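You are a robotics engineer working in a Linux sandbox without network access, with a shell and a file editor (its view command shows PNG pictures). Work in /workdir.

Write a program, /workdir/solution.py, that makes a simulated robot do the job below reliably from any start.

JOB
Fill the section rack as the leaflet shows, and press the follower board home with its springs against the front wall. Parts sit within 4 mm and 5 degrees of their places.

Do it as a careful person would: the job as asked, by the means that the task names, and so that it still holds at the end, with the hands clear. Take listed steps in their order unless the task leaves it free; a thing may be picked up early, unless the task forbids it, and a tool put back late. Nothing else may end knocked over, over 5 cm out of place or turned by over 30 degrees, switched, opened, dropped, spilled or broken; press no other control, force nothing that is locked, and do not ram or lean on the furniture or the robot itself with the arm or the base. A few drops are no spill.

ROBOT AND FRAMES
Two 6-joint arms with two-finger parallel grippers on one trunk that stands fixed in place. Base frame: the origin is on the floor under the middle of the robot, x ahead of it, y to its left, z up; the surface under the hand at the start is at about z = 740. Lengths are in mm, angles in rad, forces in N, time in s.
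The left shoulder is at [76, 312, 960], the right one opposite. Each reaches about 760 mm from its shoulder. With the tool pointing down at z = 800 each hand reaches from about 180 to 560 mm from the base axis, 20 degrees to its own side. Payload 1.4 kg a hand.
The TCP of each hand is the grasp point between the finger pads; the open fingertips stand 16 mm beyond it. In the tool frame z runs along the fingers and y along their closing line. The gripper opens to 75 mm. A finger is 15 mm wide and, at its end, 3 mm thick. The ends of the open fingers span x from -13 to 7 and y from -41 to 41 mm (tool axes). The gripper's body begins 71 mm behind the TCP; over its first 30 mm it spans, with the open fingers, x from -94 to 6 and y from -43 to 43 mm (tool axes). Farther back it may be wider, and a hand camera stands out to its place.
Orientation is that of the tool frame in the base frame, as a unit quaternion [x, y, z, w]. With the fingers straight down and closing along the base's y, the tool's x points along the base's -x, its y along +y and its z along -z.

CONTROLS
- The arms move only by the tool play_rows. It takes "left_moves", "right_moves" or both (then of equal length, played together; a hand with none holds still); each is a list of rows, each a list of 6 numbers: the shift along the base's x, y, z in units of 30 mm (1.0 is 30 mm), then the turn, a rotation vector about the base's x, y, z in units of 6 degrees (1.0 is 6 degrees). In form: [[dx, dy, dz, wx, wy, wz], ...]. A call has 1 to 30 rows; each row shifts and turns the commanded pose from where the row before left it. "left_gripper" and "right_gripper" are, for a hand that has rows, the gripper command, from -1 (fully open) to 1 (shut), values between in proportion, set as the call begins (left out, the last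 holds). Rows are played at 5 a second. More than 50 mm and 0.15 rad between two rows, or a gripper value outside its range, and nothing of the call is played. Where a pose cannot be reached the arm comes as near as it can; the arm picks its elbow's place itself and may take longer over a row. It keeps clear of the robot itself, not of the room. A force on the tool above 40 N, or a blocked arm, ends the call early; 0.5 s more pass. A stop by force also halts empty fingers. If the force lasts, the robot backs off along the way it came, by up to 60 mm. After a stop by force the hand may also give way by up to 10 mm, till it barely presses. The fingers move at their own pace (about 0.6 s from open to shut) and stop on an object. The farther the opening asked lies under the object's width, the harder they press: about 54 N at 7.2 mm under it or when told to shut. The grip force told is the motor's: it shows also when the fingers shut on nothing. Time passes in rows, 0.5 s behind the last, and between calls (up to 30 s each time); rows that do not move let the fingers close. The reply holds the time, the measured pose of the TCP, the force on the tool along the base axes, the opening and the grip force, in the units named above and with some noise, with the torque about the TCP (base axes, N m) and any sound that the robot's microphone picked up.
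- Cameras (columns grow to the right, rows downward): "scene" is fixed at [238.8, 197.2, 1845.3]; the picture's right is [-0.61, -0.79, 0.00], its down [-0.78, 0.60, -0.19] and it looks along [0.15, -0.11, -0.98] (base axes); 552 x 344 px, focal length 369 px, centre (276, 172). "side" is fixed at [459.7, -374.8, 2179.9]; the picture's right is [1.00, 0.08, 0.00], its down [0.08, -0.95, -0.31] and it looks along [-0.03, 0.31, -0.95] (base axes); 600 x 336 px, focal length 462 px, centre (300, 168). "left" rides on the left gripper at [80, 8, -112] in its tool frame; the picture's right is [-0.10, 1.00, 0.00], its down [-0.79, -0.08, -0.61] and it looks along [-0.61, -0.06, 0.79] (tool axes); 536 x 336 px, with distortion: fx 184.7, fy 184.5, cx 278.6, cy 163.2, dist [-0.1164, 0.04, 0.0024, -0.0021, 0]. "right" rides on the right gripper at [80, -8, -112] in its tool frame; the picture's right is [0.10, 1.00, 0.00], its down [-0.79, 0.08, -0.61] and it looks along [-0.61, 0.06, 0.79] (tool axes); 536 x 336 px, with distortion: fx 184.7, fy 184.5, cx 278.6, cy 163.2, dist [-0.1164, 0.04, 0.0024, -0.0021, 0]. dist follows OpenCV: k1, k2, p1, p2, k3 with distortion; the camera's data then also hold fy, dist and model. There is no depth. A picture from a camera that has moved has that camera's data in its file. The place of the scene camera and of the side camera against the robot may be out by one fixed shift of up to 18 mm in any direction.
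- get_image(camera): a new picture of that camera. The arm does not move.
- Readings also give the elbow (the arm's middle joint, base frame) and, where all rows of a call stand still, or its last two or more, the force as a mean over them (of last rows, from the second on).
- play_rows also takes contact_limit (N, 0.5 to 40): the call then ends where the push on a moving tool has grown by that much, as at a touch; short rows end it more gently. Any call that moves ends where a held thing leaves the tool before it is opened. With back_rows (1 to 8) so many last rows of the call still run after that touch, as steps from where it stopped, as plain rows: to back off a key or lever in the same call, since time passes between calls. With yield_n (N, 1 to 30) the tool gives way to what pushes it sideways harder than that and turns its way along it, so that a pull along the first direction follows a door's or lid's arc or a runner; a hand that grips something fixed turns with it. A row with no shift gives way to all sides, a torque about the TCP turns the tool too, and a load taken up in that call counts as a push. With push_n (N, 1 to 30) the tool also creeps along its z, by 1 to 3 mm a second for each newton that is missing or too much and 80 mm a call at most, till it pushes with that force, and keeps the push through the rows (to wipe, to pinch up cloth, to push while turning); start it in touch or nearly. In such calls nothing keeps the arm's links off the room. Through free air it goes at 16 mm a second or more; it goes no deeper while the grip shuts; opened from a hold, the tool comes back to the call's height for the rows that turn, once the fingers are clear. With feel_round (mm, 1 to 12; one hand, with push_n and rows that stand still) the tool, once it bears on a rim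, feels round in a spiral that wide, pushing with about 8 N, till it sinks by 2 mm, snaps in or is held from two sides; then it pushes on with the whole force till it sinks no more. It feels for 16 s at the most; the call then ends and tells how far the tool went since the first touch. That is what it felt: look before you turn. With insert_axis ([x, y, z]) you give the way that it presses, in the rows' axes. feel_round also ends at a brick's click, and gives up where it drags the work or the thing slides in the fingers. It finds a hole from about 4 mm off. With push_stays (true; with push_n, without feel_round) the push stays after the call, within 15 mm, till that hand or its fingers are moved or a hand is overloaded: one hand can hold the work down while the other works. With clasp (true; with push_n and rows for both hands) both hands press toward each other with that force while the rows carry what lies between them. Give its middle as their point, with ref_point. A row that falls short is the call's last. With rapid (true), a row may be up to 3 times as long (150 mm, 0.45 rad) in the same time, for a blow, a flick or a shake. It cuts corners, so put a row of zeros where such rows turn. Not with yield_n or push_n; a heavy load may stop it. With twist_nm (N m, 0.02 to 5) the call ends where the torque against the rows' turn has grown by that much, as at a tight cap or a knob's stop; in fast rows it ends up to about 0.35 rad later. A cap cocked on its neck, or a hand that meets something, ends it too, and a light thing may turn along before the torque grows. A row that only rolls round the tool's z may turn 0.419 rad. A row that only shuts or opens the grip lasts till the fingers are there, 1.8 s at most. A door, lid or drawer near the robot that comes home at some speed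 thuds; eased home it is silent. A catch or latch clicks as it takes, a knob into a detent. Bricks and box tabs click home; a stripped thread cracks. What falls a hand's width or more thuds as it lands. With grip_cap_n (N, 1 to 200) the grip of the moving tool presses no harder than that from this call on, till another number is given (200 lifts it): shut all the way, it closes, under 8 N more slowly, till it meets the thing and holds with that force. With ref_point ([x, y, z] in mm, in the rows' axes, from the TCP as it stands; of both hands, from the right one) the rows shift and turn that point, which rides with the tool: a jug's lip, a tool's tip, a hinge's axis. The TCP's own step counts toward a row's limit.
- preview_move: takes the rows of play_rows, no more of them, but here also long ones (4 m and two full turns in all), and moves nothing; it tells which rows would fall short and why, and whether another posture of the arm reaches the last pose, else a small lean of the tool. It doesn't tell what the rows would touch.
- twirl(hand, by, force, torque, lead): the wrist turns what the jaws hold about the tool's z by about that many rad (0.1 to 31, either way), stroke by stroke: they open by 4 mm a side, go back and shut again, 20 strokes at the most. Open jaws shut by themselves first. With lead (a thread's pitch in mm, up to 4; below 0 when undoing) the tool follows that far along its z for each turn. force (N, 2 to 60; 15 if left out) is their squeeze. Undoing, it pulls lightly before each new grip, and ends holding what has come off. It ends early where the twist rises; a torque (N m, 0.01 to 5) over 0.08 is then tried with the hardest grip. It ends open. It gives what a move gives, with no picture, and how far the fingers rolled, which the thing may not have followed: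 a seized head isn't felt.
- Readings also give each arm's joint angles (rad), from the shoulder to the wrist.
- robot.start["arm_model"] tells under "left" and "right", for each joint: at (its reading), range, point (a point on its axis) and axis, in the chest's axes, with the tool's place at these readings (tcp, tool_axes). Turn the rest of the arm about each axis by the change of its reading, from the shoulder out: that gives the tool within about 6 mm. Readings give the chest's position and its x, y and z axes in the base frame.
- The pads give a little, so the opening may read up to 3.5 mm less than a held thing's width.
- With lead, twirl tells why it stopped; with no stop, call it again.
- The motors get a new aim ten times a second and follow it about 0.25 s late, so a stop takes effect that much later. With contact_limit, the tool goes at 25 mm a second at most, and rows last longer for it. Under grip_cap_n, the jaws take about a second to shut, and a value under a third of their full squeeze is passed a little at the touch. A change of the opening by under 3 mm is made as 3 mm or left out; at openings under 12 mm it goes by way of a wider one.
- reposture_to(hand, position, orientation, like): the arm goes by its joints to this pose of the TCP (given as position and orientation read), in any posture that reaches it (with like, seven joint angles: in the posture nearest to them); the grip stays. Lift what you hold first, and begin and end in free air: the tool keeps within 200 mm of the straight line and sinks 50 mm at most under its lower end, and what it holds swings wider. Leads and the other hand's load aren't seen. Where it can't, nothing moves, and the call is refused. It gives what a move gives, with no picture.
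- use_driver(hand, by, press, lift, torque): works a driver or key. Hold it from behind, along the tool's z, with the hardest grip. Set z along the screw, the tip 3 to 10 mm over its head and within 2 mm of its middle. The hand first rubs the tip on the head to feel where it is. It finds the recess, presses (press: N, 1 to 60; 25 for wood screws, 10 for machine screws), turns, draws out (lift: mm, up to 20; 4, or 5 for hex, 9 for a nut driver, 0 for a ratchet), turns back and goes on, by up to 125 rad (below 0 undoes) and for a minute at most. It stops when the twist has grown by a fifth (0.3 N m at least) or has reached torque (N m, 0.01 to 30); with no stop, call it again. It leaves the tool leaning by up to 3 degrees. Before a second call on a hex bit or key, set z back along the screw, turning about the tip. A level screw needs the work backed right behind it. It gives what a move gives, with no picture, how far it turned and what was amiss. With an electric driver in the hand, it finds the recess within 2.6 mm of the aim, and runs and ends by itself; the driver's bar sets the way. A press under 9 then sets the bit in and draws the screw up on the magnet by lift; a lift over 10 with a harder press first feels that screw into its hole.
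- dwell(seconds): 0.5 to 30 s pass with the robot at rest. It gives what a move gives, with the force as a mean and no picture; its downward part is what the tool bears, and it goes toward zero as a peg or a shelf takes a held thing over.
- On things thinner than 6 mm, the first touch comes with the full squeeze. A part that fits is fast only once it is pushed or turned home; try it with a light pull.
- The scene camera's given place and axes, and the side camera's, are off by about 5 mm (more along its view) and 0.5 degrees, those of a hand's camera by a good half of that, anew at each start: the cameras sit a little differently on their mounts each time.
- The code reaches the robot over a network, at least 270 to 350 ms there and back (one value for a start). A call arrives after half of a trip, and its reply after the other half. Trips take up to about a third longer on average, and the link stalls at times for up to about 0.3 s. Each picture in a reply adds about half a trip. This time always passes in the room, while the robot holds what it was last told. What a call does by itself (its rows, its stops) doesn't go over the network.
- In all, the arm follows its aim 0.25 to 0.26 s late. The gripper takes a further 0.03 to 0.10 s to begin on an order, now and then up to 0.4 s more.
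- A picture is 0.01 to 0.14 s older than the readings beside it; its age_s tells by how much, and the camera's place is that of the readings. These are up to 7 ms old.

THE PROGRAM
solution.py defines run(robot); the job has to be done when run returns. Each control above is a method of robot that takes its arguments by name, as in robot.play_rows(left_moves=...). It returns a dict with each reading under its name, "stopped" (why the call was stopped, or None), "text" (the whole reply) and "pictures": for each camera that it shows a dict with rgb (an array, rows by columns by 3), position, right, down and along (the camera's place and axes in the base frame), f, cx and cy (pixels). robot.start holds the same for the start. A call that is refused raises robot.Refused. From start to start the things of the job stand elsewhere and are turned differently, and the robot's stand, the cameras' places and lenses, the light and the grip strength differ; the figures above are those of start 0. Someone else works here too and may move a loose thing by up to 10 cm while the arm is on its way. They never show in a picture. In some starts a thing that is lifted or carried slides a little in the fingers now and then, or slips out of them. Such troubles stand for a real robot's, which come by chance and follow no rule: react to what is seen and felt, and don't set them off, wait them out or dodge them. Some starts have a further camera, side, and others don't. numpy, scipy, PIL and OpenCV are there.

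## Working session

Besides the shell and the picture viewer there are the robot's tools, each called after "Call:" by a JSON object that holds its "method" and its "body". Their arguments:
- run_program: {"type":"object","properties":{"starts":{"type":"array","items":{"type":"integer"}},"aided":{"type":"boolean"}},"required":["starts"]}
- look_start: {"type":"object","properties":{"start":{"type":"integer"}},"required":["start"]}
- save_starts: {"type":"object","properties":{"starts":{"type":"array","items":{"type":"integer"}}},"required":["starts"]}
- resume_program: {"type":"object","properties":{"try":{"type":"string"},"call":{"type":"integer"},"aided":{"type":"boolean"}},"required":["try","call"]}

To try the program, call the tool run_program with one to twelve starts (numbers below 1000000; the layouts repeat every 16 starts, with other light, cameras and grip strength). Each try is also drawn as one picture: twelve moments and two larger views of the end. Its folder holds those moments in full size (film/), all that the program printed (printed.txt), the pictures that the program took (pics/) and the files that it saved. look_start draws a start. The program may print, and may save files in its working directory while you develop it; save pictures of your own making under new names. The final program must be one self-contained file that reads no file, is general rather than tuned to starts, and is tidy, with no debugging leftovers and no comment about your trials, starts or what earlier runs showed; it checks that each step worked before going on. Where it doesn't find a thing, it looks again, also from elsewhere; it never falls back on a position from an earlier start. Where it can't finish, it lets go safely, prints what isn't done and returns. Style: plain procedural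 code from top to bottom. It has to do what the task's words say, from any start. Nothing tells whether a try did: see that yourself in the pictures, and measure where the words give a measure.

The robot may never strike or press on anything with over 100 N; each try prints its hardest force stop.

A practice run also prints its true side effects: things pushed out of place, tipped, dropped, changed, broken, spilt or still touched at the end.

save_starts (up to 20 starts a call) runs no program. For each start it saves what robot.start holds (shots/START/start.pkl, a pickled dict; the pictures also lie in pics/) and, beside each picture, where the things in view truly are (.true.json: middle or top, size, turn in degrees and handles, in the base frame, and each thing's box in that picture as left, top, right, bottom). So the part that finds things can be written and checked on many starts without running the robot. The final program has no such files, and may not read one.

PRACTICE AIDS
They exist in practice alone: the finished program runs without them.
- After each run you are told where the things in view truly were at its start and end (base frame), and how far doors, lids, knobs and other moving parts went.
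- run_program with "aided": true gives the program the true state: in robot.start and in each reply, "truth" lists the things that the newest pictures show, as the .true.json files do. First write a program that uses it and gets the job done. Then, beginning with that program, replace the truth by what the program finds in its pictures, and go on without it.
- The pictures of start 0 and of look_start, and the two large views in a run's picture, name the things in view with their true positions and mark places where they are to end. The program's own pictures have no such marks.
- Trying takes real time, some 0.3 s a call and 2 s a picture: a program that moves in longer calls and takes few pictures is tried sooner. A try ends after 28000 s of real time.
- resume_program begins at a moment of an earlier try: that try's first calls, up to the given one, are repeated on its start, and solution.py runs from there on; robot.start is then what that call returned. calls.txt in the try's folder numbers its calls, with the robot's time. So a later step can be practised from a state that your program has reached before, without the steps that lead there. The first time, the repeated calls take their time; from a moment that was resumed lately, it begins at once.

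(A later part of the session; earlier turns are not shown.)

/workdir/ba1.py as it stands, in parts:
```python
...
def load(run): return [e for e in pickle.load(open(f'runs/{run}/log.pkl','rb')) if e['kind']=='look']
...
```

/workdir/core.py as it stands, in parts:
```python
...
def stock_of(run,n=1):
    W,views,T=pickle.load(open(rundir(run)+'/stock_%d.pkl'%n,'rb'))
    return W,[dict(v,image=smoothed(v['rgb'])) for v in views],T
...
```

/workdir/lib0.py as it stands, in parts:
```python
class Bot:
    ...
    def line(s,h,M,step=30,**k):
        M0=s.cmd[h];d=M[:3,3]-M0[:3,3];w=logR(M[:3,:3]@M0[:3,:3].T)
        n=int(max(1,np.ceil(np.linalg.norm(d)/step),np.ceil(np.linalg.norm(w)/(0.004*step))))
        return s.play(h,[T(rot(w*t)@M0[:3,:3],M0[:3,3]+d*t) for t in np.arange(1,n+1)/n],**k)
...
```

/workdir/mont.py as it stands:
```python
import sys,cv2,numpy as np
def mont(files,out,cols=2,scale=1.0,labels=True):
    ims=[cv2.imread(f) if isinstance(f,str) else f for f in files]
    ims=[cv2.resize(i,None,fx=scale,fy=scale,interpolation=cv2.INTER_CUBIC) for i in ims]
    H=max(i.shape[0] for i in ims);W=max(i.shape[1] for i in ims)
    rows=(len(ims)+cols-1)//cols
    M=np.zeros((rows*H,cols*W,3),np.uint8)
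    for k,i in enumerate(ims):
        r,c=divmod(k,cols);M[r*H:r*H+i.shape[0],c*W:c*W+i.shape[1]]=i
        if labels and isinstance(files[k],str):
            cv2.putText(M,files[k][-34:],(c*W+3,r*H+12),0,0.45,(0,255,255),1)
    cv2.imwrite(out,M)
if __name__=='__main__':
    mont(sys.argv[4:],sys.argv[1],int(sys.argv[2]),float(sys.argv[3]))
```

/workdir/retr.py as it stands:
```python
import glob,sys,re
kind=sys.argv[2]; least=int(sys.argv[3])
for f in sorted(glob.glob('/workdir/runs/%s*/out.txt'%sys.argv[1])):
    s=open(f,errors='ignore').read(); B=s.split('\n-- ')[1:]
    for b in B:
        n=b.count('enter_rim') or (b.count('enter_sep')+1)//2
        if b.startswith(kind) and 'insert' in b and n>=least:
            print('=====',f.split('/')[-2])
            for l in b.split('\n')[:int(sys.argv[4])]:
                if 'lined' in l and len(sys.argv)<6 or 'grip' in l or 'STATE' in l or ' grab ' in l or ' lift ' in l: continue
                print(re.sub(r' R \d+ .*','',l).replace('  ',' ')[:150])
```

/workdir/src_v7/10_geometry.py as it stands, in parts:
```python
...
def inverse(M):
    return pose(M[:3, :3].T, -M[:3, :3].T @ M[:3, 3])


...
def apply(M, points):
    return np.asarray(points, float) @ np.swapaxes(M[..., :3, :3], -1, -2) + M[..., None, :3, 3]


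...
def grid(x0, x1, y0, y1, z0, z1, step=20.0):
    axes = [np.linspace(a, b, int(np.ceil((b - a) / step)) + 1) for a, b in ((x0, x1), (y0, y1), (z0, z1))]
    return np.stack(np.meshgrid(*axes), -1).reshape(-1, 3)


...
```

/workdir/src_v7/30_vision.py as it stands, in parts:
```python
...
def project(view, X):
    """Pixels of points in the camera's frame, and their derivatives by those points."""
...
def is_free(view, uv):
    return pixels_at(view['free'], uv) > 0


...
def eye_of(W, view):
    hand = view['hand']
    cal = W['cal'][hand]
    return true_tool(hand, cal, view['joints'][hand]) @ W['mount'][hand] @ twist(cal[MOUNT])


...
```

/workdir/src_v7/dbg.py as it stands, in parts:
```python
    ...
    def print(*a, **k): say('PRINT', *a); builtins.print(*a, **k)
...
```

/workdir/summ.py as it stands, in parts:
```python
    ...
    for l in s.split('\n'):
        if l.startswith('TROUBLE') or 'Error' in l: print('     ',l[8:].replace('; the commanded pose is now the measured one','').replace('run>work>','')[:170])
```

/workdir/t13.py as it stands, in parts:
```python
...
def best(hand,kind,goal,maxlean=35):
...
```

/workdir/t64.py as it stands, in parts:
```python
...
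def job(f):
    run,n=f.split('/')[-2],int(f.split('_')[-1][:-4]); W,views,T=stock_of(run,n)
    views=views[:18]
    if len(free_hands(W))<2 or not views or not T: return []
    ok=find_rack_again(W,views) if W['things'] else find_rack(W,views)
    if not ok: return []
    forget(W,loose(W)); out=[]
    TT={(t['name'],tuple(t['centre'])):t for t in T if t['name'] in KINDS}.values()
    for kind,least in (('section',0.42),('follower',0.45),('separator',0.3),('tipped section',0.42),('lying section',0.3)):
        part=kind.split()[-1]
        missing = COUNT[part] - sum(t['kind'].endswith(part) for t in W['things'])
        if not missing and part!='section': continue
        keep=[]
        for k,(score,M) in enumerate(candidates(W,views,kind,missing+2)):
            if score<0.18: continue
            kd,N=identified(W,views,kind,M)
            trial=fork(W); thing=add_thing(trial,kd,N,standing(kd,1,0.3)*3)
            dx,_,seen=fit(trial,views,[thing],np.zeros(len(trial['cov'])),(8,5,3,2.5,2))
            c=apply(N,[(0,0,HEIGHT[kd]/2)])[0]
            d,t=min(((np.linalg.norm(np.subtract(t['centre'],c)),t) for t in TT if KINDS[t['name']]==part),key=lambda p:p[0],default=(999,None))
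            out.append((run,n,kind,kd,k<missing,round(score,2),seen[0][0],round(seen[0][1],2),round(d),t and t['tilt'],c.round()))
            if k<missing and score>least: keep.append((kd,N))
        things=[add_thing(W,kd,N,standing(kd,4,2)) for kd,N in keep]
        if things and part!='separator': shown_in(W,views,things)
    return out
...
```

```bash
cd /workdir && grep -n -B5 -A3 "fingers have missed" runs/050_start151/out.txt | cut -c1-200; echo; grep -n -B32 -A12 "does not sit" runs/050_start151/out.txt | grep -v "STATE\|lined" | cut -c1-170
```

```text
63-      let go c [-52.7  88.8  87.3] z 32.6..33.9 rot [ 0.6 -0.4 -0.9] open 46
64-   32 seat_part 77/76 c [-43.2  88.6  58.9] z 4.8..4.9 rot [0.1 0.  0.1] T [-44.7  87.8  60. ] tilt 0 foot 6 R 405 39 -93
65-STATE s7 t 542.1 calls 224
66--- section 4 at [349. 265.] left cost 5.3 G [  6.4  -0.2 104.1] [ 177.7  -24.9 -174.5] -> [54. 88.] 180 t 542.1
67-   33 grab      83 c [-223.6  -72.    53.8] z -0.3..-0.2 rot [0.1 0.  7.9] T [-223.4  -74.8   54. ] tilt 0 foot 0 R 405 39 -93
68:TROUBLE the fingers have missed the section in run>work>fill_rack>fetch>pick_up>grab
69-      grip 42.2
70:PRINT Taking a fresh look, since the fingers have missed the section.
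71-STATE s8 t 557.7 calls 230
72-stock 18 views rac(410,38,-93) sec(352,-160,96) sec(447,-204,107) sec(506,263,89) sec(348,264,94) sec(236,-75,94) sec(240,232,103) sec(580,-168,103) fol(429,-313,180)
73-   l dq [-0.2  1.4 -0.3 -1.3 -2.1  0.7] sag [ 0.5 -0.4  0.5] base [ 0.7  3.6 -0.9  0.  -0.   0. ] mount [-0.5  3.9 -2.5] [-0.1  0.1  0. ]

171-      let go c [-55.  -66.6  72.9] z 18.7..19.0 rot [-0.  -0.1 -0. ] open 49
172-   92 seat_part 79/66 c [-52.9 -68.9  58.3] z 3.7..5.0 rot [-1.3  0.1  0.1] T [-53.7 -66.9  60. ] tilt 0 foot 6 R 352 41 -92
174--- section 11 at [ 580. -168.] right cost 1.4 G [  0.4  -0.8 102.2] [-179.1    4.9 -170. ] -> [ 54. -66.] 180 t 1394.5
175-   93 grab      83 c [196.3 231.8  53.5] z -0.6..-0.4 rot [ 0.2  0.  15.9] T [198.1 231.1  54. ] tilt 0 foot 0 R 352 41 -92
176-      grip 35.9
177-   94 lift      83 c [197.1 227.4  72.5] z 18.4..18.7 rot [-0.2  0.1 15.6] T [200.2 226.1  72. ] tilt 1 foot 18 R 352 41 -92
178-   95 insert    80/73 c [ 46.6 -68.5 194.5] z 135.5..146.0 rot [ 0.1 -5.6  1.1] T [ 47.4 -68.4 194. ] tilt 5 foot 135 R 352 41 -92
179-   96 line_up   79/72 c [ 55.2 -70.8 178.9] z 121.6..128.5 rot [ 0.3 -3.5  0.1] T [ 55.5 -71.1 179. ] tilt 4 foot 122 R 352 41 -92
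181-   97 enter_rim 80/73 c [ 52.1 -71.7 158.8] z 104.3..105.4 rot [-0.4 -0.4  0. ] T [ 52.5 -71.2 160. ] tilt 1 foot 105 R 352 41 -92
182-   98 enter_sec 81/77 c [ 52.7 -65.5 144.1] z 89.9..90.4 rot [-0.2 -0.2  0. ] T [ 53.3 -65.2 144. ] tilt 1 foot 89 R 352 41 -92
183-      let go c [ 53.2 -66.6  75. ] z 20.5..21.4 rot [-0.1  0.4  0.1] open 46
184-   99 seat_part 80/67/47 c [ 66.6 -84.4  53. ] z -1.2..-0.8 rot [ 0.4 -0.1 -0.8] T [ 54.1 -88.2  60. ] tilt 0 foot 6 R 352 41 -92
185--- section 11 at [270. -24.] left cost 10.0 G [  0.    0.  114.5] [ -0.   0. 180.] -> [0. 0.] 0 t 1487.0
186-  100 grab      65 c [ 57.2 -88.6  53.6] z -0.6..-0.1 rot [ 0.  -0.3 -0.9] T [ 54.1 -88.2  60. ] tilt 0 foot 6 R 352 41 -92
187-      grip 36.9
188-  101 lift      88 c [ 55.6 -86.7  84.9] z 30.3..31.6 rot [-0.9 -0.3 -0.7] T [ 55.1 -87.1  87. ] tilt 1 foot 33 R 352 41 -92
189-      let go c [ 54.  -68.   62.2] z 8.0..8.5 rot [-0.4 -0.1  0.5] open 49
190-  102 seat_part 75/54/76 c [ 56.3 -69.9  58.3] z 4.0..4.6 rot [0.5 0.1 1. ] T [ 53.5 -70.2  60. ] tilt 0 foot 6 R 352 41 -92
191--- section 10 at [290.  98.] left cost 0.0 G [  0.    0.  114.5] [ -0.   0. 180.] -> [0. 0.] 0 t 1528.4
192-  103 grab      71 c [-53.6 -69.   58.9] z 4.1..5.7 rot [-1.4  0.2 -0.6] T [-54.7 -66.9  60. ] tilt 0 foot 6 R 352 41 -92
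193-      grip 36.9
194-  104 lift      84 c [-53.5 -65.2  83. ] z 28.4..29.7 rot [ 0.6 -0.4 -0.4] T [-52.7 -65.9  86. ] tilt 0 foot 31 R 352 41 -92
195-      let go c [-54.3 -68.2  58.5] z 3.8..5.2 rot [-0.7  0.4 -0.1] open 49
196-  105 seat_part 77/65/74 c [ 57.3 -69.6  58.3] z 4.0..4.5 rot [ 0.5 -0.   0.3] T [ 55.5 -70.1  60. ] tilt 0 foot 6 R 352 41 -92
197--- section 10 at [289.  96.] left cost 0.0 G [  0.    0.  114.5] [ -0.   0. 180.] -> [0. 0.] 0 t 1571.7
198-  106 grab      86 c [-53.3 -71.   56.5] z 1.7..3.3 rot [-0.4  0.7  0.2] T [-53.6 -69.9  60. ] tilt 0 foot 6 R 352 41 -92
199-      grip 36.9
200-  107 lift      88 c [-53.8 -68.1  85. ] z 30.3..31.7 rot [ 0.7 -0.4  0. ] T [-52.7 -67.9  88. ] tilt 1 foot 33 R 352 41 -92
201-      let go c [-54.2 -65.1  63.2] z 9.2..9.2 rot [-0.  -0.   0.1] open 49
202-  108 seat_part 80/65/74 c [ 57.8 -69.3  58.6] z 4.1..5.0 rot [ 0.5 -0.3  0.3] T [ 55.5 -70.1  60. ] tilt 0 foot 6 R 352 41 -92
203:TROUBLE a section does not sit at its place in run>work>fill_rack>seat_parts
204:PRINT Taking a fresh look, since a section does not sit at its place.
206-stock 18 views rac(357,39,-93) fol(429,-312,180)
207-   l dq [-0.2  1.3 -0.3 -1.4 -2.1  0.8] sag [ 0.4 -0.2  0.5] base [ 1.1  3.7 -0.7  0.  -0.   0. ] mount [-0.4  3.8 -2.4] [-0.1  0.1  0.1]
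208-   r dq [-0.1  1.1  0.2 -0.8  0.6  2.4] sag [ 0.4 -0.2  0.3] base [ 1.3 -0.9  0.1 -0.  -0.  -0. ] mount [ 0.2  1.9 -3.2] [-0.  -0.1 -0. ]
210-  109 seat_part 82/66/76 c [ 58.  -69.3  58.8] z 4.6..5.1 rot [-0.  -0.2  0.2] T [ 55.5 -70.1  60. ] tilt 0 foot 6 R 352 41 -92
211--- section 11 at [286. -16.] left cost 0.0 G [  0.    0.  114.5] [ -0.   0. 180.] -> [0. 0.] 0 t 1739.6
212-  110 grab      79 c [ 57.9 -69.6  58.7] z 4.6..4.8 rot [-0.1 -0.1  0.3] T [ 55.5 -70.1  60. ] tilt 0 foot 6 R 352 41 -92
213-      grip 36.9
214-  111 lift      88 c [ 56.8 -69.1  82.6] z 28.3..28.8 rot [-0.2 -0.2  0.4] T [ 55.5 -70.1  85. ] tilt 0 foot 31 R 352 41 -92
215-      let go c [ 54.6 -65.5  61.5] z 7.5..7.6 rot [-0.  -0.   0.4] open 49
216-  112 seat_part 74/62/75 c [ 56.2 -66.1  57.7] z 3.5..3.9 rot [-0.2 -0.1  0.4] T [ 53.3 -66.2  60. ] tilt 0 foot 6 R 352 41 -92
```

```bash
cd /workdir && python3 retr.py '050_start*' sec 3 16 l | cut -c1-140
```

```text
===== 050_start146
section 6 at [311. 277.] left cost 2.2 G [ 1.5  0.7 102.5] [ -3.6 -19.7 -169.4] -> [-54. 88.] 0 t 834.0
  39 insert  82/64 c [-51.4 87.9 196.3] z 137.5..147.7 rot [-0.1 5.3 -3.1] T [-51.2 87.1 197. ] tilt 5 foot 138
  40 line_up  84/71 c [-54.9 86.9 179.9] z 121.2..131.1 rot [ 0.1 5.2 -0.1] T [-55.2 86.4 180. ] tilt 6 foot 121
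   lined   c [-54.9 86.9 179.9] z 121.2..131.1 rot [ 0.1 5.2 -0.1] q3 65
  41 enter_rim 84/73 c [-52.2 88.3 158.8] z 104.5..105.1 rot [ 0.3 0.2 -0.4] T [-53.4 87.7 160. ] tilt 1 foot 105
  42 enter_sec 84/71 c [-53.  87.6 155.9] z 101.4..102.5 rot [ 1. -0.1 -0.6] T [-53.2 86.7 158. ] tilt 1 foot 103
  43 line_up  83/68 c [-54.4 87.2 177.5] z 118.4..129.0 rot [0.4 5.4 0.1] T [-54.1 85.6 179. ] tilt 6 foot 120
   lined   c [-54.4 87.2 177.5] z 118.4..129.0 rot [0.4 5.4 0.1] q3 66
  44 enter_rim 84/71 c [-52.9 88. 160.9] z 106.4..107.5 rot [ 0.6 0.3 -0.2] T [-53.2 86.7 162. ] tilt 1 foot 107
  45 enter_sec 84/71 c [-53.2 87.3 156.3] z 101.4..103.3 rot [ 1.3 -0.4 -0.4] T [-54.2 86.6 158. ] tilt 1 foot 103
  46 line_up  83/72 c [-56.4 85.4 179.1] z 120.3..130.3 rot [0.5 5.1 0.3] T [-55.9 84.3 180. ] tilt 6 foot 121
   lined   c [-54.8 85.9 179.7] z 121.1..130.8 rot [ 0.8 4.8 -0. ] q3 67
  47 enter_rim 84/70 c [-53.  86.4 159.3] z 104.8..105.9 rot [ 0.2 0.5 -0.1] T [-52.9 84.8 161. ] tilt 1 foot 106
===== 050_start147
section 1 at [ 459. -237.] right cost 0.5 G [ -0.5  0.2 103.9] [-179.1 -10.  174.9] -> [54. 88.] 0 t 488.8
  26 insert  82/77 c [ 59.9 90.1 196.9] z 138.1..148.1 rot [ 0.7 5. -0.1] T [ 61.2 90.4 198. ] tilt 5 foot 139
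  27 line_up  82/77 c [ 56.1 87. 179.2] z 120.8..130.0 rot [0.1 4.8 0.4] T [ 57.6 86.8 180. ] tilt 5 foot 121
   lined   c [ 56.1 87. 179.2] z 120.8..130.0 rot [0.1 4.8 0.4] q3 63
  28 enter_rim 82/73 c [ 54.4 86.7 159.9] z 105.3..106.5 rot [0.2 0.5 0.1] T [ 55.7 87.1 161. ] tilt 0 foot 107
  29 enter_sec 83/68 c [ 54.1 89.3 166.4] z 110.1..114.8 rot [ 1.2 2. -0.9] T [ 56.1 90.1 168. ] tilt 3 foot 111
   lined   c [ 55.5 87.9 179.4] z 121.0..130.2 rot [0.2 4.8 0.2] q3 63
  30 enter_rim 82/77 c [ 54.  86.7 159. ] z 104.5..105.6 rot [-0.4 0.4 -0. ] T [ 54.7 87.2 159. ] tilt 0 foot 105
  31 enter_sec 81/71 c [ 53.4 89. 166.1] z 109.7..114.6 rot [ 2.  1.7 -1. ] T [ 55.  89.2 168. ] tilt 3 foot 111
  32 line_up  81/80 c [ 55.2 86.9 178.7] z 119.8..130.1 rot [0.5 5.3 0.4] T [ 55.7 87.1 179. ] tilt 5 foot 121
   lined   c [ 55.2 86.9 178.7] z 119.8..130.1 rot [0.5 5.3 0.4] q3 64
  33 enter_rim 81/76 c [ 54.3 87.1 162.6] z 108.0..109.1 rot [0.3 0.4 0.2] T [ 54.7 87.2 163. ] tilt 1 foot 109
  34 enter_sec 81/77 c [ 53.5 87.6 140.5] z 86.1..86.9 rot [ 0.5 0.2 -0.1] T [ 53.7 87.4 142. ] tilt 1 foot 87
===== 050_start147
section 8 at [ 582. -239.] right cost 0.7 G [ 0.7 -0.2 103.9] [-178.7  14.9 -174.8] -> [-54. -15.] 180 t 995.2
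  66 insert  71/72 c [-51.5 -18.1 191.4] z 132.9..142.3 rot [-0.3 4.9 0.4] T [-50.9 -17.1 193. ] tilt 4 foot 135
  67 line_up  71/73 c [-58.5 -15.1 181.5] z 123.3..132.0 rot [0.7 4.3 0.3] T [-56.5 -14.3 181. ] tilt 5 foot 123
   lined   c [-59.8 -15.5 181.3] z 122.4..132.6 rot [-0.1 5.4 0.5] q3 66
  68 enter_rim 72/73 c [-56.9 -14.7 169.1] z 113.7..116.6 rot [0.5 1.4 0.4] T [-55.5 -14.4 169. ] tilt 2 foot 113
  69 line_up  71/74 c [-58.7 -14.6 180.8] z 121.7..132.4 rot [0.6 5.4 0. ] T [-57.5 -14.1 180. ] tilt 6 foot 121
   lined   c [-59.5 -15.3 177.7] z 118.8..129.1 rot [0.1 5.5 0. ] q3 68
  70 enter_rim 72/71 c [-58.2 -15.2 169.1] z 113.1..117.2 rot [0.7 1.8 0.1] T [-57.7 -15.1 169. ] tilt 2 foot 113
  71 line_up  70/72 c [-59.6 -15.5 178.8] z 120.0..129.9 rot [-1.6 4.5 0.2] T [-58.7 -15. 178. ] tilt 5 foot 119
   lined   c [-58.9 -15.9 179.5] z 120.5..131.0 rot [ 0.1 5.5 -0. ] q3 68
  72 enter_rim 70/69 c [-53.5 -17.2 160.6] z 106.4..106.9 rot [0.4 0.1 0.1] T [-52.9 -16.8 161. ] tilt 1 foot 106
  73 enter_sec 71/70 c [-54.5 -15.9 139.7] z 85.3..86.1 rot [ 0.4 -0.3 0.1] T [-53.7 -15.7 140. ] tilt 1 foot 85
   let go c [-54. -14.7 71.1] z 17.0..17.2 rot [-0.  0.1 -0.1] open 43
===== 050_start151
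section 6 at [ 447. -203.] right cost 0.0 G [ -0.1  0. 105.5] [ -0.  5. 180.] -> [ 54. -15.] 0 t 1068.5
  65 insert  85/76 c [ 56.5 -13.9 197.7] z 139.0..148.8 rot [0.4 5. 0.3] T [ 58.5 -13. 198. ] tilt 5 foot 139
  66 line_up  84/72 c [ 56. -16.1 179.4] z 120.2..131.2 rot [0.4 5.7 0.3] T [ 57.6 -15. 179. ] tilt 6 foot 120
   lined   c [ 56. -16.1 179.4] z 120.2..131.2 rot [0.4 5.7 0.3] q3 73
  67 enter_rim 84/73 c [ 55.6 -14.7 161.5] z 107.1..107.9 rot [ 0.9 -0. -0.1] T [ 56.6 -15. 162. ] tilt 1 foot 107
  68 enter_sec 83/69 c [ 54.4 -14. 158. ] z 103.0..105.1 rot [ 1.4 -0.5 0.1] T [ 55.5 -14.1 157. ] tilt 1 foot 103
  69 line_up  84/69 c [ 55.9 -15.6 179.2] z 120.0..130.8 rot [ 0.9 5.3 -0.4] T [ 57.6 -15. 179. ] tilt 6 foot 119
   lined   c [ 55.9 -15.6 179.2] z 120.0..130.8 rot [ 0.9 5.3 -0.4] q3 75
  70 enter_rim 83/72 c [ 55.4 -16.3 161.5] z 107.3..107.6 rot [0. 0.2 0.3] T [ 56.6 -16. 161. ] tilt 1 foot 106
  71 enter_sec 83/71 c [ 54.3 -12.6 157.4] z 101.7..105.2 rot [ 2.4 -0.8 0. ] T [ 55.5 -12.1 157. ] tilt 2 foot 102
  72 line_up  82/75 c [ 56. -17. 179.1] z 119.8..131.0 rot [ 0.5 5.8 -0. ] T [ 57.6 -16. 179. ] tilt 6 foot 119
   lined   c [ 56. -17. 179.1] z 119.8..131.0 rot [ 0.5 5.8 -0. ] q3 78
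  73 enter_rim 83/73 c [ 55.4 -17.1 161.9] z 107.5..108.3 rot [ 0.8 -0.1 -0.3] T [ 56.6 -17. 162. ] tilt 1 foot 107
===== 050_start155
section 8 at [534. 318.] left cost 0.2 G [ 0.2  0. 105.5] [180. 10. 180.] -> [-54. 37.] 0 t 868.0
  50 insert  83/70 c [-60.1 34.6 191.1] z 131.8..143.1 rot [-0.1 -6. -0.4] T [-59.8 36.1 192. ] tilt 6 foot 133
  51 line_up  83/72 c [-55.7 34.9 180.6] z 121.0..132.7 rot [ 1.1 -5.7 -0.2] T [-55.8 36. 181. ] tilt 5 foot 122
   lined   c [-55.7 34.9 180.6] z 121.0..132.7 rot [ 1.1 -5.7 -0.2] q3 81
  52 enter_rim 85/71 c [-55.1 32.7 161.2] z 106.6..107.8 rot [ 0.2 -0.5 -0.4] T [-54.8 33.9 162. ] tilt 0 foot 107
  53 enter_sec 83/66 c [-54.9 36.5 156. ] z 100.6..103.5 rot [ 1.4 -0.9 0.4] T [-54.7 36.9 157. ] tilt 2 foot 101
  54 line_up  83/72 c [-55.3 35.4 181.2] z 122.2..132.8 rot [ 0.5 -5.4 -0.2] T [-55.8 36. 181. ] tilt 5 foot 123
   lined   c [-55.3 35.4 181.2] z 122.2..132.8 rot [ 0.5 -5.4 -0.2] q3 79
  55 enter_rim 84/74 c [-55.1 32.4 159.3] z 105.1..105.6 rot [ 0. -0.2 -0.4] T [-54.8 33.9 160. ] tilt 0 foot 106
  56 enter_sec 83/66 c [-54.7 36.9 156.1] z 100.5..103.7 rot [ 1.3 -1.1 0.2] T [-53.7 37.9 157. ] tilt 2 foot 101
  57 line_up  84/72 c [-55.7 35.5 177.9] z 120.1..127.9 rot [ 0.1 -4.1 0.2] T [-55.7 37. 178. ] tilt 4 foot 121
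   lined   c [-55.2 35.7 181.7] z 123.0..132.8 rot [ 0.3 -5.1 0.1] q3 78
  58 enter_rim 85/70 c [-55.  31.8 159.1] z 104.6..105.6 rot [-0.2 -0.5 -0.4] T [-54.9 32.9 160. ] tilt 0 foot 105
```

```bash
cd /workdir && cat /tmp/bash_jobs.1000/ad2908f0b208/stderr | tail -5; cat > t65.py <<'E'
import pickle,numpy as np
import matplotlib; matplotlib.use('Agg'); import matplotlib.pyplot as P
R=pickle.load(open('t64.pkl','rb'))
f,A=P.subplots(2,3,figsize=(15,9)); A=A.ravel()
for a,kind in zip(A,('section','follower','separator','tipped section','lying section')):
    r=[x for x in R if x[2]==kind]
    for lab,c,sel in (('true','g',lambda x:x[8]<9),('near','orange',lambda x:9<=x[8]<60),('false','r',lambda x:x[8]>=60)):
        q=[x for x in r if sel(x)]
        a.scatter([x[5] for x in q],[x[7] for x in q],c=c,s=12,label=lab,alpha=.6)
    a.set_title(kind); a.grid()
P.tight_layout(); P.savefig('v/a.png',dpi=80)
E
python3 t65.py 2>&1 | tail -3
```

```text
real	16m5.407s
user	30m27.020s
sys	1m6.518s
    import matplotlib; matplotlib.use('Agg'); import matplotlib.pyplot as P
    ^^^^^^^^^^^^^^^^^
ModuleNotFoundError: No module named 'matplotlib'
```

```bash
cd /workdir && cat > t65.py <<'E'
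import pickle,numpy as np,cv2
R=pickle.load(open('t64.pkl','rb')); ims=[]
for kind in ('section','follower','separator','tipped section','lying section',''):
    im=np.full((450,450,3),255,np.uint8)
    for v in range(1,10):
        cv2.line(im,(45*v,0),(45*v,450),(225,)*3); cv2.line(im,(0,45*v),(450,45*v),(225,)*3)
        cv2.putText(im,'.%d'%v,(45*v-8,445),0,.35,(0,0,0)); cv2.putText(im,'.%d'%v,(2,450-45*v),0,.35,(0,0,0))
    for x in R:
        if x[2]==kind: cv2.circle(im,(int(450*x[5]+np.random.uniform(-2,2)),int(450-450*x[7]+np.random.uniform(-2,2))),2,(0,160,0) if x[8]<9 else (0,150,255) if x[8]<60 else (0,0,255),-1)
    cv2.putText(im,kind+'  (x: top score, y: fit share)',(30,15),0,.45,(0,0,0)); cv2.rectangle(im,(0,0),(449,449),(0,0,0)); ims.append(im)
cv2.imwrite('v/a.png',np.vstack([np.hstack(ims[:3]),np.hstack(ims[3:])]))
E
python3 t65.py
```

```text
(no output)
```

View /workdir/v/a.png

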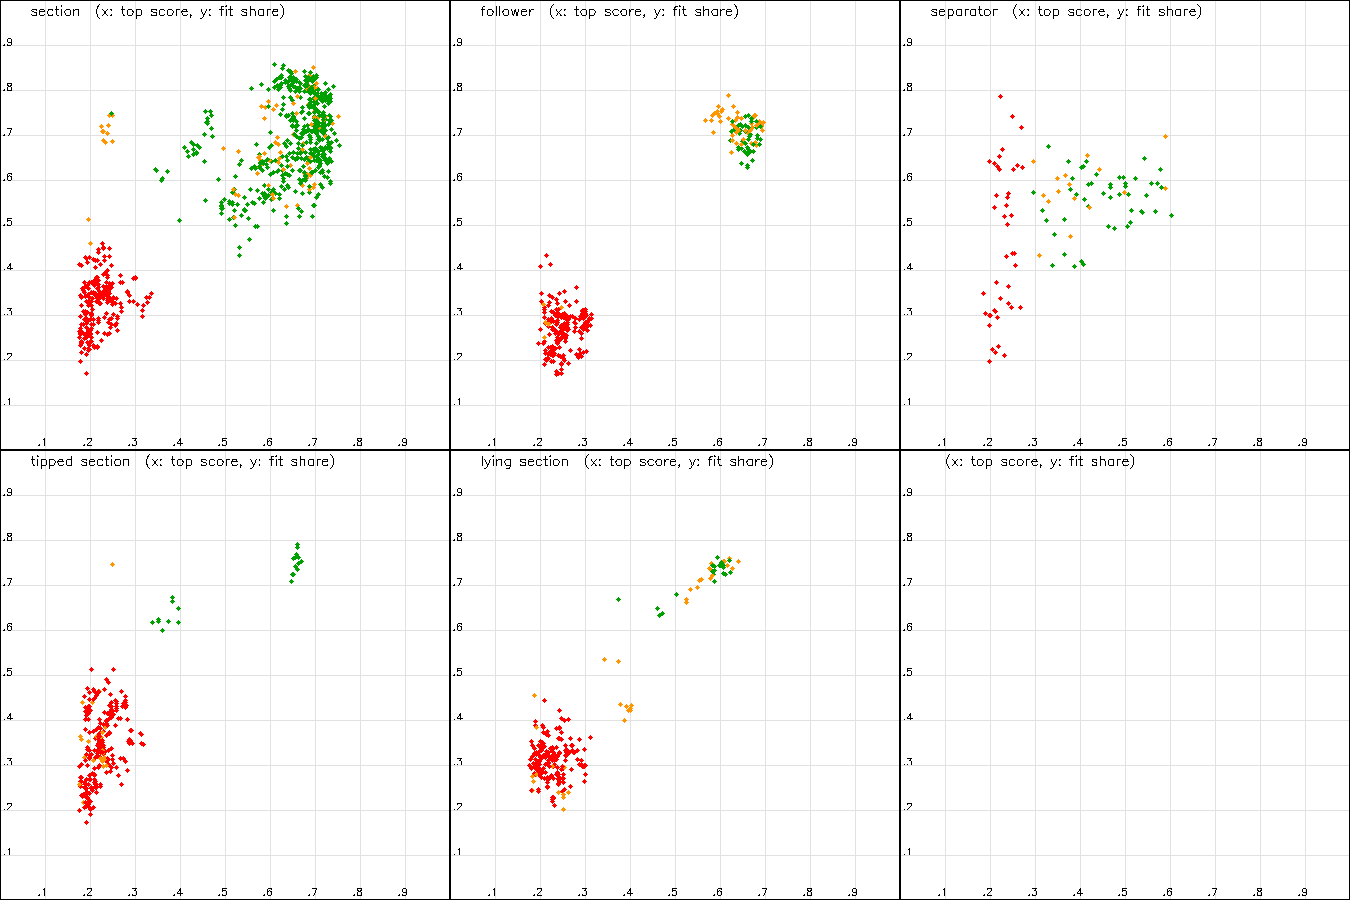

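```bash
cd /workdir && python3 - <<'E'
import pickle
R=pickle.load(open('t64.pkl','rb'))
for x in R:
    if x[2]!='separator' and x[2]!='follower' and x[8]<60 and x[5]<0.42 and x[5]+x[7]>0.7 and '146' not in x[0]: print(*x)
print([ (x[0][4:],x[5],x[7],x[8],x[4]) for x in R if x[2]=='separator' and 0.255<x[5]<0.34])
E
```

```text
044_start137 12 section tipped section True 0.2 350 0.51 37 0 [498. 168. 794.]
044_start137 27 lying section lying section True 0.37 1251 0.53 23 90 [594.  88. 764.]
044_start137 36 lying section lying section True 0.34 1147 0.53 22 90 [592.  84. 764.]
044_start138 12 lying section lying section True 0.37 684 0.67 5 90 [372. 202. 764.]
044_start140 16 lying section lying section True 0.38 1356 0.43 24 92 [482. 376. 764.]
044_start140 19 lying section lying section True 0.39 1346 0.4 24 92 [482. 376. 764.]
044_start140 22 lying section lying section True 0.4 1344 0.42 24 92 [482. 376. 764.]
044_start140 25 lying section lying section True 0.4 1346 0.43 24 92 [482. 376. 764.]
044_start140 28 lying section lying section True 0.4 1371 0.43 23 92 [480. 376. 764.]
044_start140 28 lying section lying section True 0.4 1511 0.42 21 89 [462. 214. 764.]
044_start140 31 lying section lying section True 0.4 1355 0.42 23 92 [480. 376. 764.]
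044_start140 31 lying section lying section True 0.39 1540 0.43 21 89 [462. 216. 764.]
044_start141 12 section tipped section False 0.24 1248 0.74 9 90 [ 478. -160.  794.]
044_start141 15 section tipped section False 0.25 1239 0.74 9 90 [ 478. -160.  794.]
044_start141 18 section tipped section False 0.24 1244 0.72 9 90 [ 478. -160.  794.]
044_start141 21 section tipped section False 0.23 1247 0.69 9 90 [ 478. -160.  794.]
044_start141 24 section tipped section True 0.25 1244 0.69 9 90 [ 478. -160.  794.]
044_start141 27 section tipped section False 0.24 1246 0.72 9 90 [ 478. -160.  794.]
044_start141 30 section tipped section False 0.24 1241 0.7 9 90 [ 478. -160.  794.]
044_start141 33 section tipped section False 0.23 1253 0.72 9 90 [ 478. -160.  794.]
044_start141 36 section tipped section False 0.23 1237 0.69 9 90 [ 478. -160.  794.]
044_start141 39 section tipped section False 0.23 1248 0.68 9 90 [ 478. -160.  794.]
044_start141 42 section tipped section False 0.23 1239 0.71 9 90 [ 478. -160.  794.]
044_start141 45 section tipped section False 0.23 1248 0.71 9 90 [ 478. -160.  794.]
044_start141 9 section tipped section True 0.25 1209 0.75 8 90 [ 480. -160.  794.]
044_start143 13 tipped section section True 0.4 1209 0.65 7 0 [682. 236. 794.]
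044_start143 22 tipped section section True 0.38 1237 0.66 7 0 [682. 236. 794.]
044_start143 39 section section True 0.41 1223 0.67 6 0 [684. 236. 794.]
044_start143 39 tipped section section True 0.38 1221 0.67 8 0 [680. 236. 794.]
050_start155 2 tipped section section False 0.25 989 0.75 13 0 [ 336. -114.  794.]
[('start138', np.float64(0.26), np.float64(0.63), 355, False), ('start139', np.float64(0.33), np.float64(0.51), 6, True), ('start139', np.float64(0.33), np.float64(0.67), 6, True), ('start141', np.float64(0.27), np.float64(0.32), 288, False), ('start143', np.float64(0.33), np.float64(0.55), 16, True), ('start143', np.float64(0.27), np.float64(0.72), 344, False), ('start147', np.float64(0.27), np.float64(0.63), 346, False), ('start148', np.float64(0.32), np.float64(0.53), 7, True), ('start150', np.float64(0.3), np.float64(0.57), 5, True), ('start150', np.float64(0.3), np.float64(0.64), 9, True), ('start154', np.float64(0.26), np.float64(0.41), 341, False), ('start155', np.float64(0.32), np.float64(0.57), 16, True), ('start155', np.float64(0.31), np.float64(0.43), 14, True)]
```

```bash
cd /workdir && export OMP_NUM_THREADS=1 OPENBLAS_NUM_THREADS=1; cat > t66.py <<'E'
from core import *
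ims=[]
for run,n,near in (('044_start140',28,(482,376)),('044_start140',28,(462,214)),('044_start137',27,(594,88))):
    W,views,T=stock_of(run,n); views=views[:18]
    t=min((t for t in T if t['name']=='comb section'),key=lambda t:np.hypot(t['centre'][0]-near[0],t['centre'][1]-near[1]))
    print(t['centre'],t['yaw'],t['tilt'],t['foot_top_z'])
    c=np.array([t['centre']]); best=[]
    for v in views:
        X=apply(inverse(eye_of(W,v)),c); uv=project(v,X)[0]
        if X[0,2]>50 and is_free(v,uv)[0] and 60<uv[0,0]<476 and 60<uv[0,1]: best.append((np.linalg.norm(X),v,uv[0]))
    best.sort(key=lambda b:b[0])
    ims.append(np.hstack([cv2.resize(cv2.getRectSubPix(v['rgb'][...,::-1].copy(),(150,150),tuple(map(float,uv))),None,fx=2.4,fy=2.4,interpolation=cv2.INTER_CUBIC) for _,v,uv in (best*3)[:3]]))
cv2.imwrite('v/a.jpg',np.vstack(ims))
E
python3 t66.py
```

```text
[468.0, 364.0, 780.0] 105.0 92 [740.0, 820.0]
[447.0, 216.0, 779.0] -84.0 89 [740.0, 818.0]
[572.0, 93.0, 764.0] -97.0 90 [740.0, 788.0]
```

View /workdir/v/a.jpg

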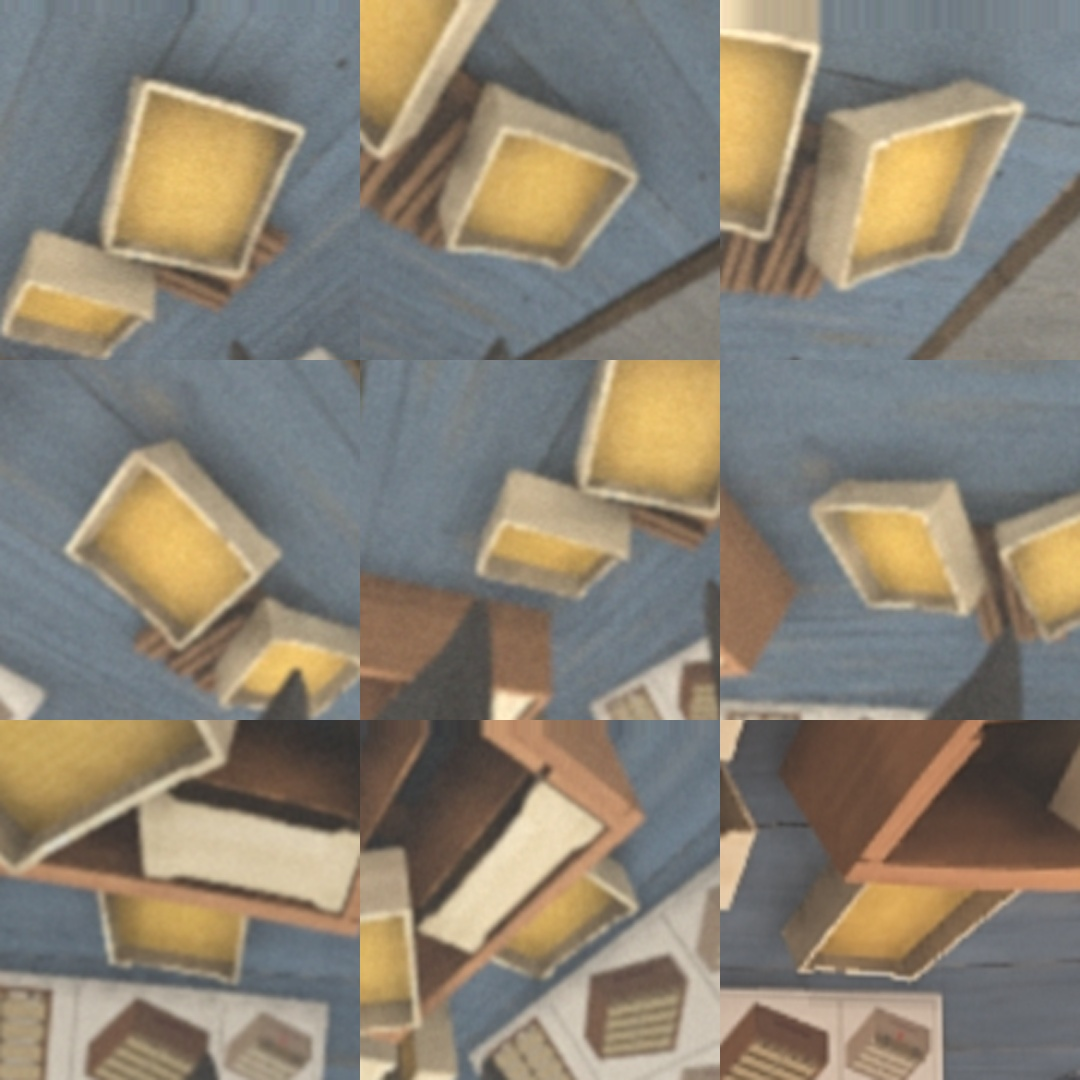

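```bash
cd /workdir && for f in runs/0[345]*/out.txt; do grep -h -B40 "^TROUBLE.*\(left the tool\|slipped\)" $f | grep "^-- \|^TROUBLE.*\(left the tool\|slipped\)" | awk -v f=$f '/^-- /{k=$2} /^TROUBLE/{print substr(f,6,13), k, $0}' | sed 's/TROUBLE the//; s/arm stopped short: stopped in//; s/the held thing left the tool/LEFT/; s/run>work>//; s/; the commanded pose is now the measured one//; s/>follow>play//' ; done | grep -v "^04[34]" | cut -c1-150; ls runs | cut -c1-3 | uniq -c | tail -22 | tr '\n' ' '
```

```text
039_start96/o separator  left  row 5 (left hand): LEFT in fill_rack>insert>enter_separator>dip
041_start112/ section  left  row 16 (left hand): LEFT in fill_rack>insert>travel
041_start113/ section  right  row 24 (right hand): LEFT in bring_rack_near>move>set_down>travel
041_start120/ section  left  row 6 (left hand): LEFT in fill_rack>fetch>lift>go_through
041_start120/ section  left  row 6 (left hand): LEFT in fill_rack>insert>travel
041_start120/ section  left  row 8 (left hand): LEFT in put_back>set_down>settle>go_through
049_start120/ section  right  row 9 (right hand): LEFT in fill_rack>insert>travel
050_start144/ section  left  row 6 (left hand): LEFT in fill_rack>fetch>pick_up>lift>go_through
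      1 029       1 030       1 031       1 032       1 033       1 034       1 035       1 036       1 037       1 038       4 039       1 040      12 041       1 042      12 043       8 044       1 045       1 046       1 047       1 048       8 049      12 050 
```

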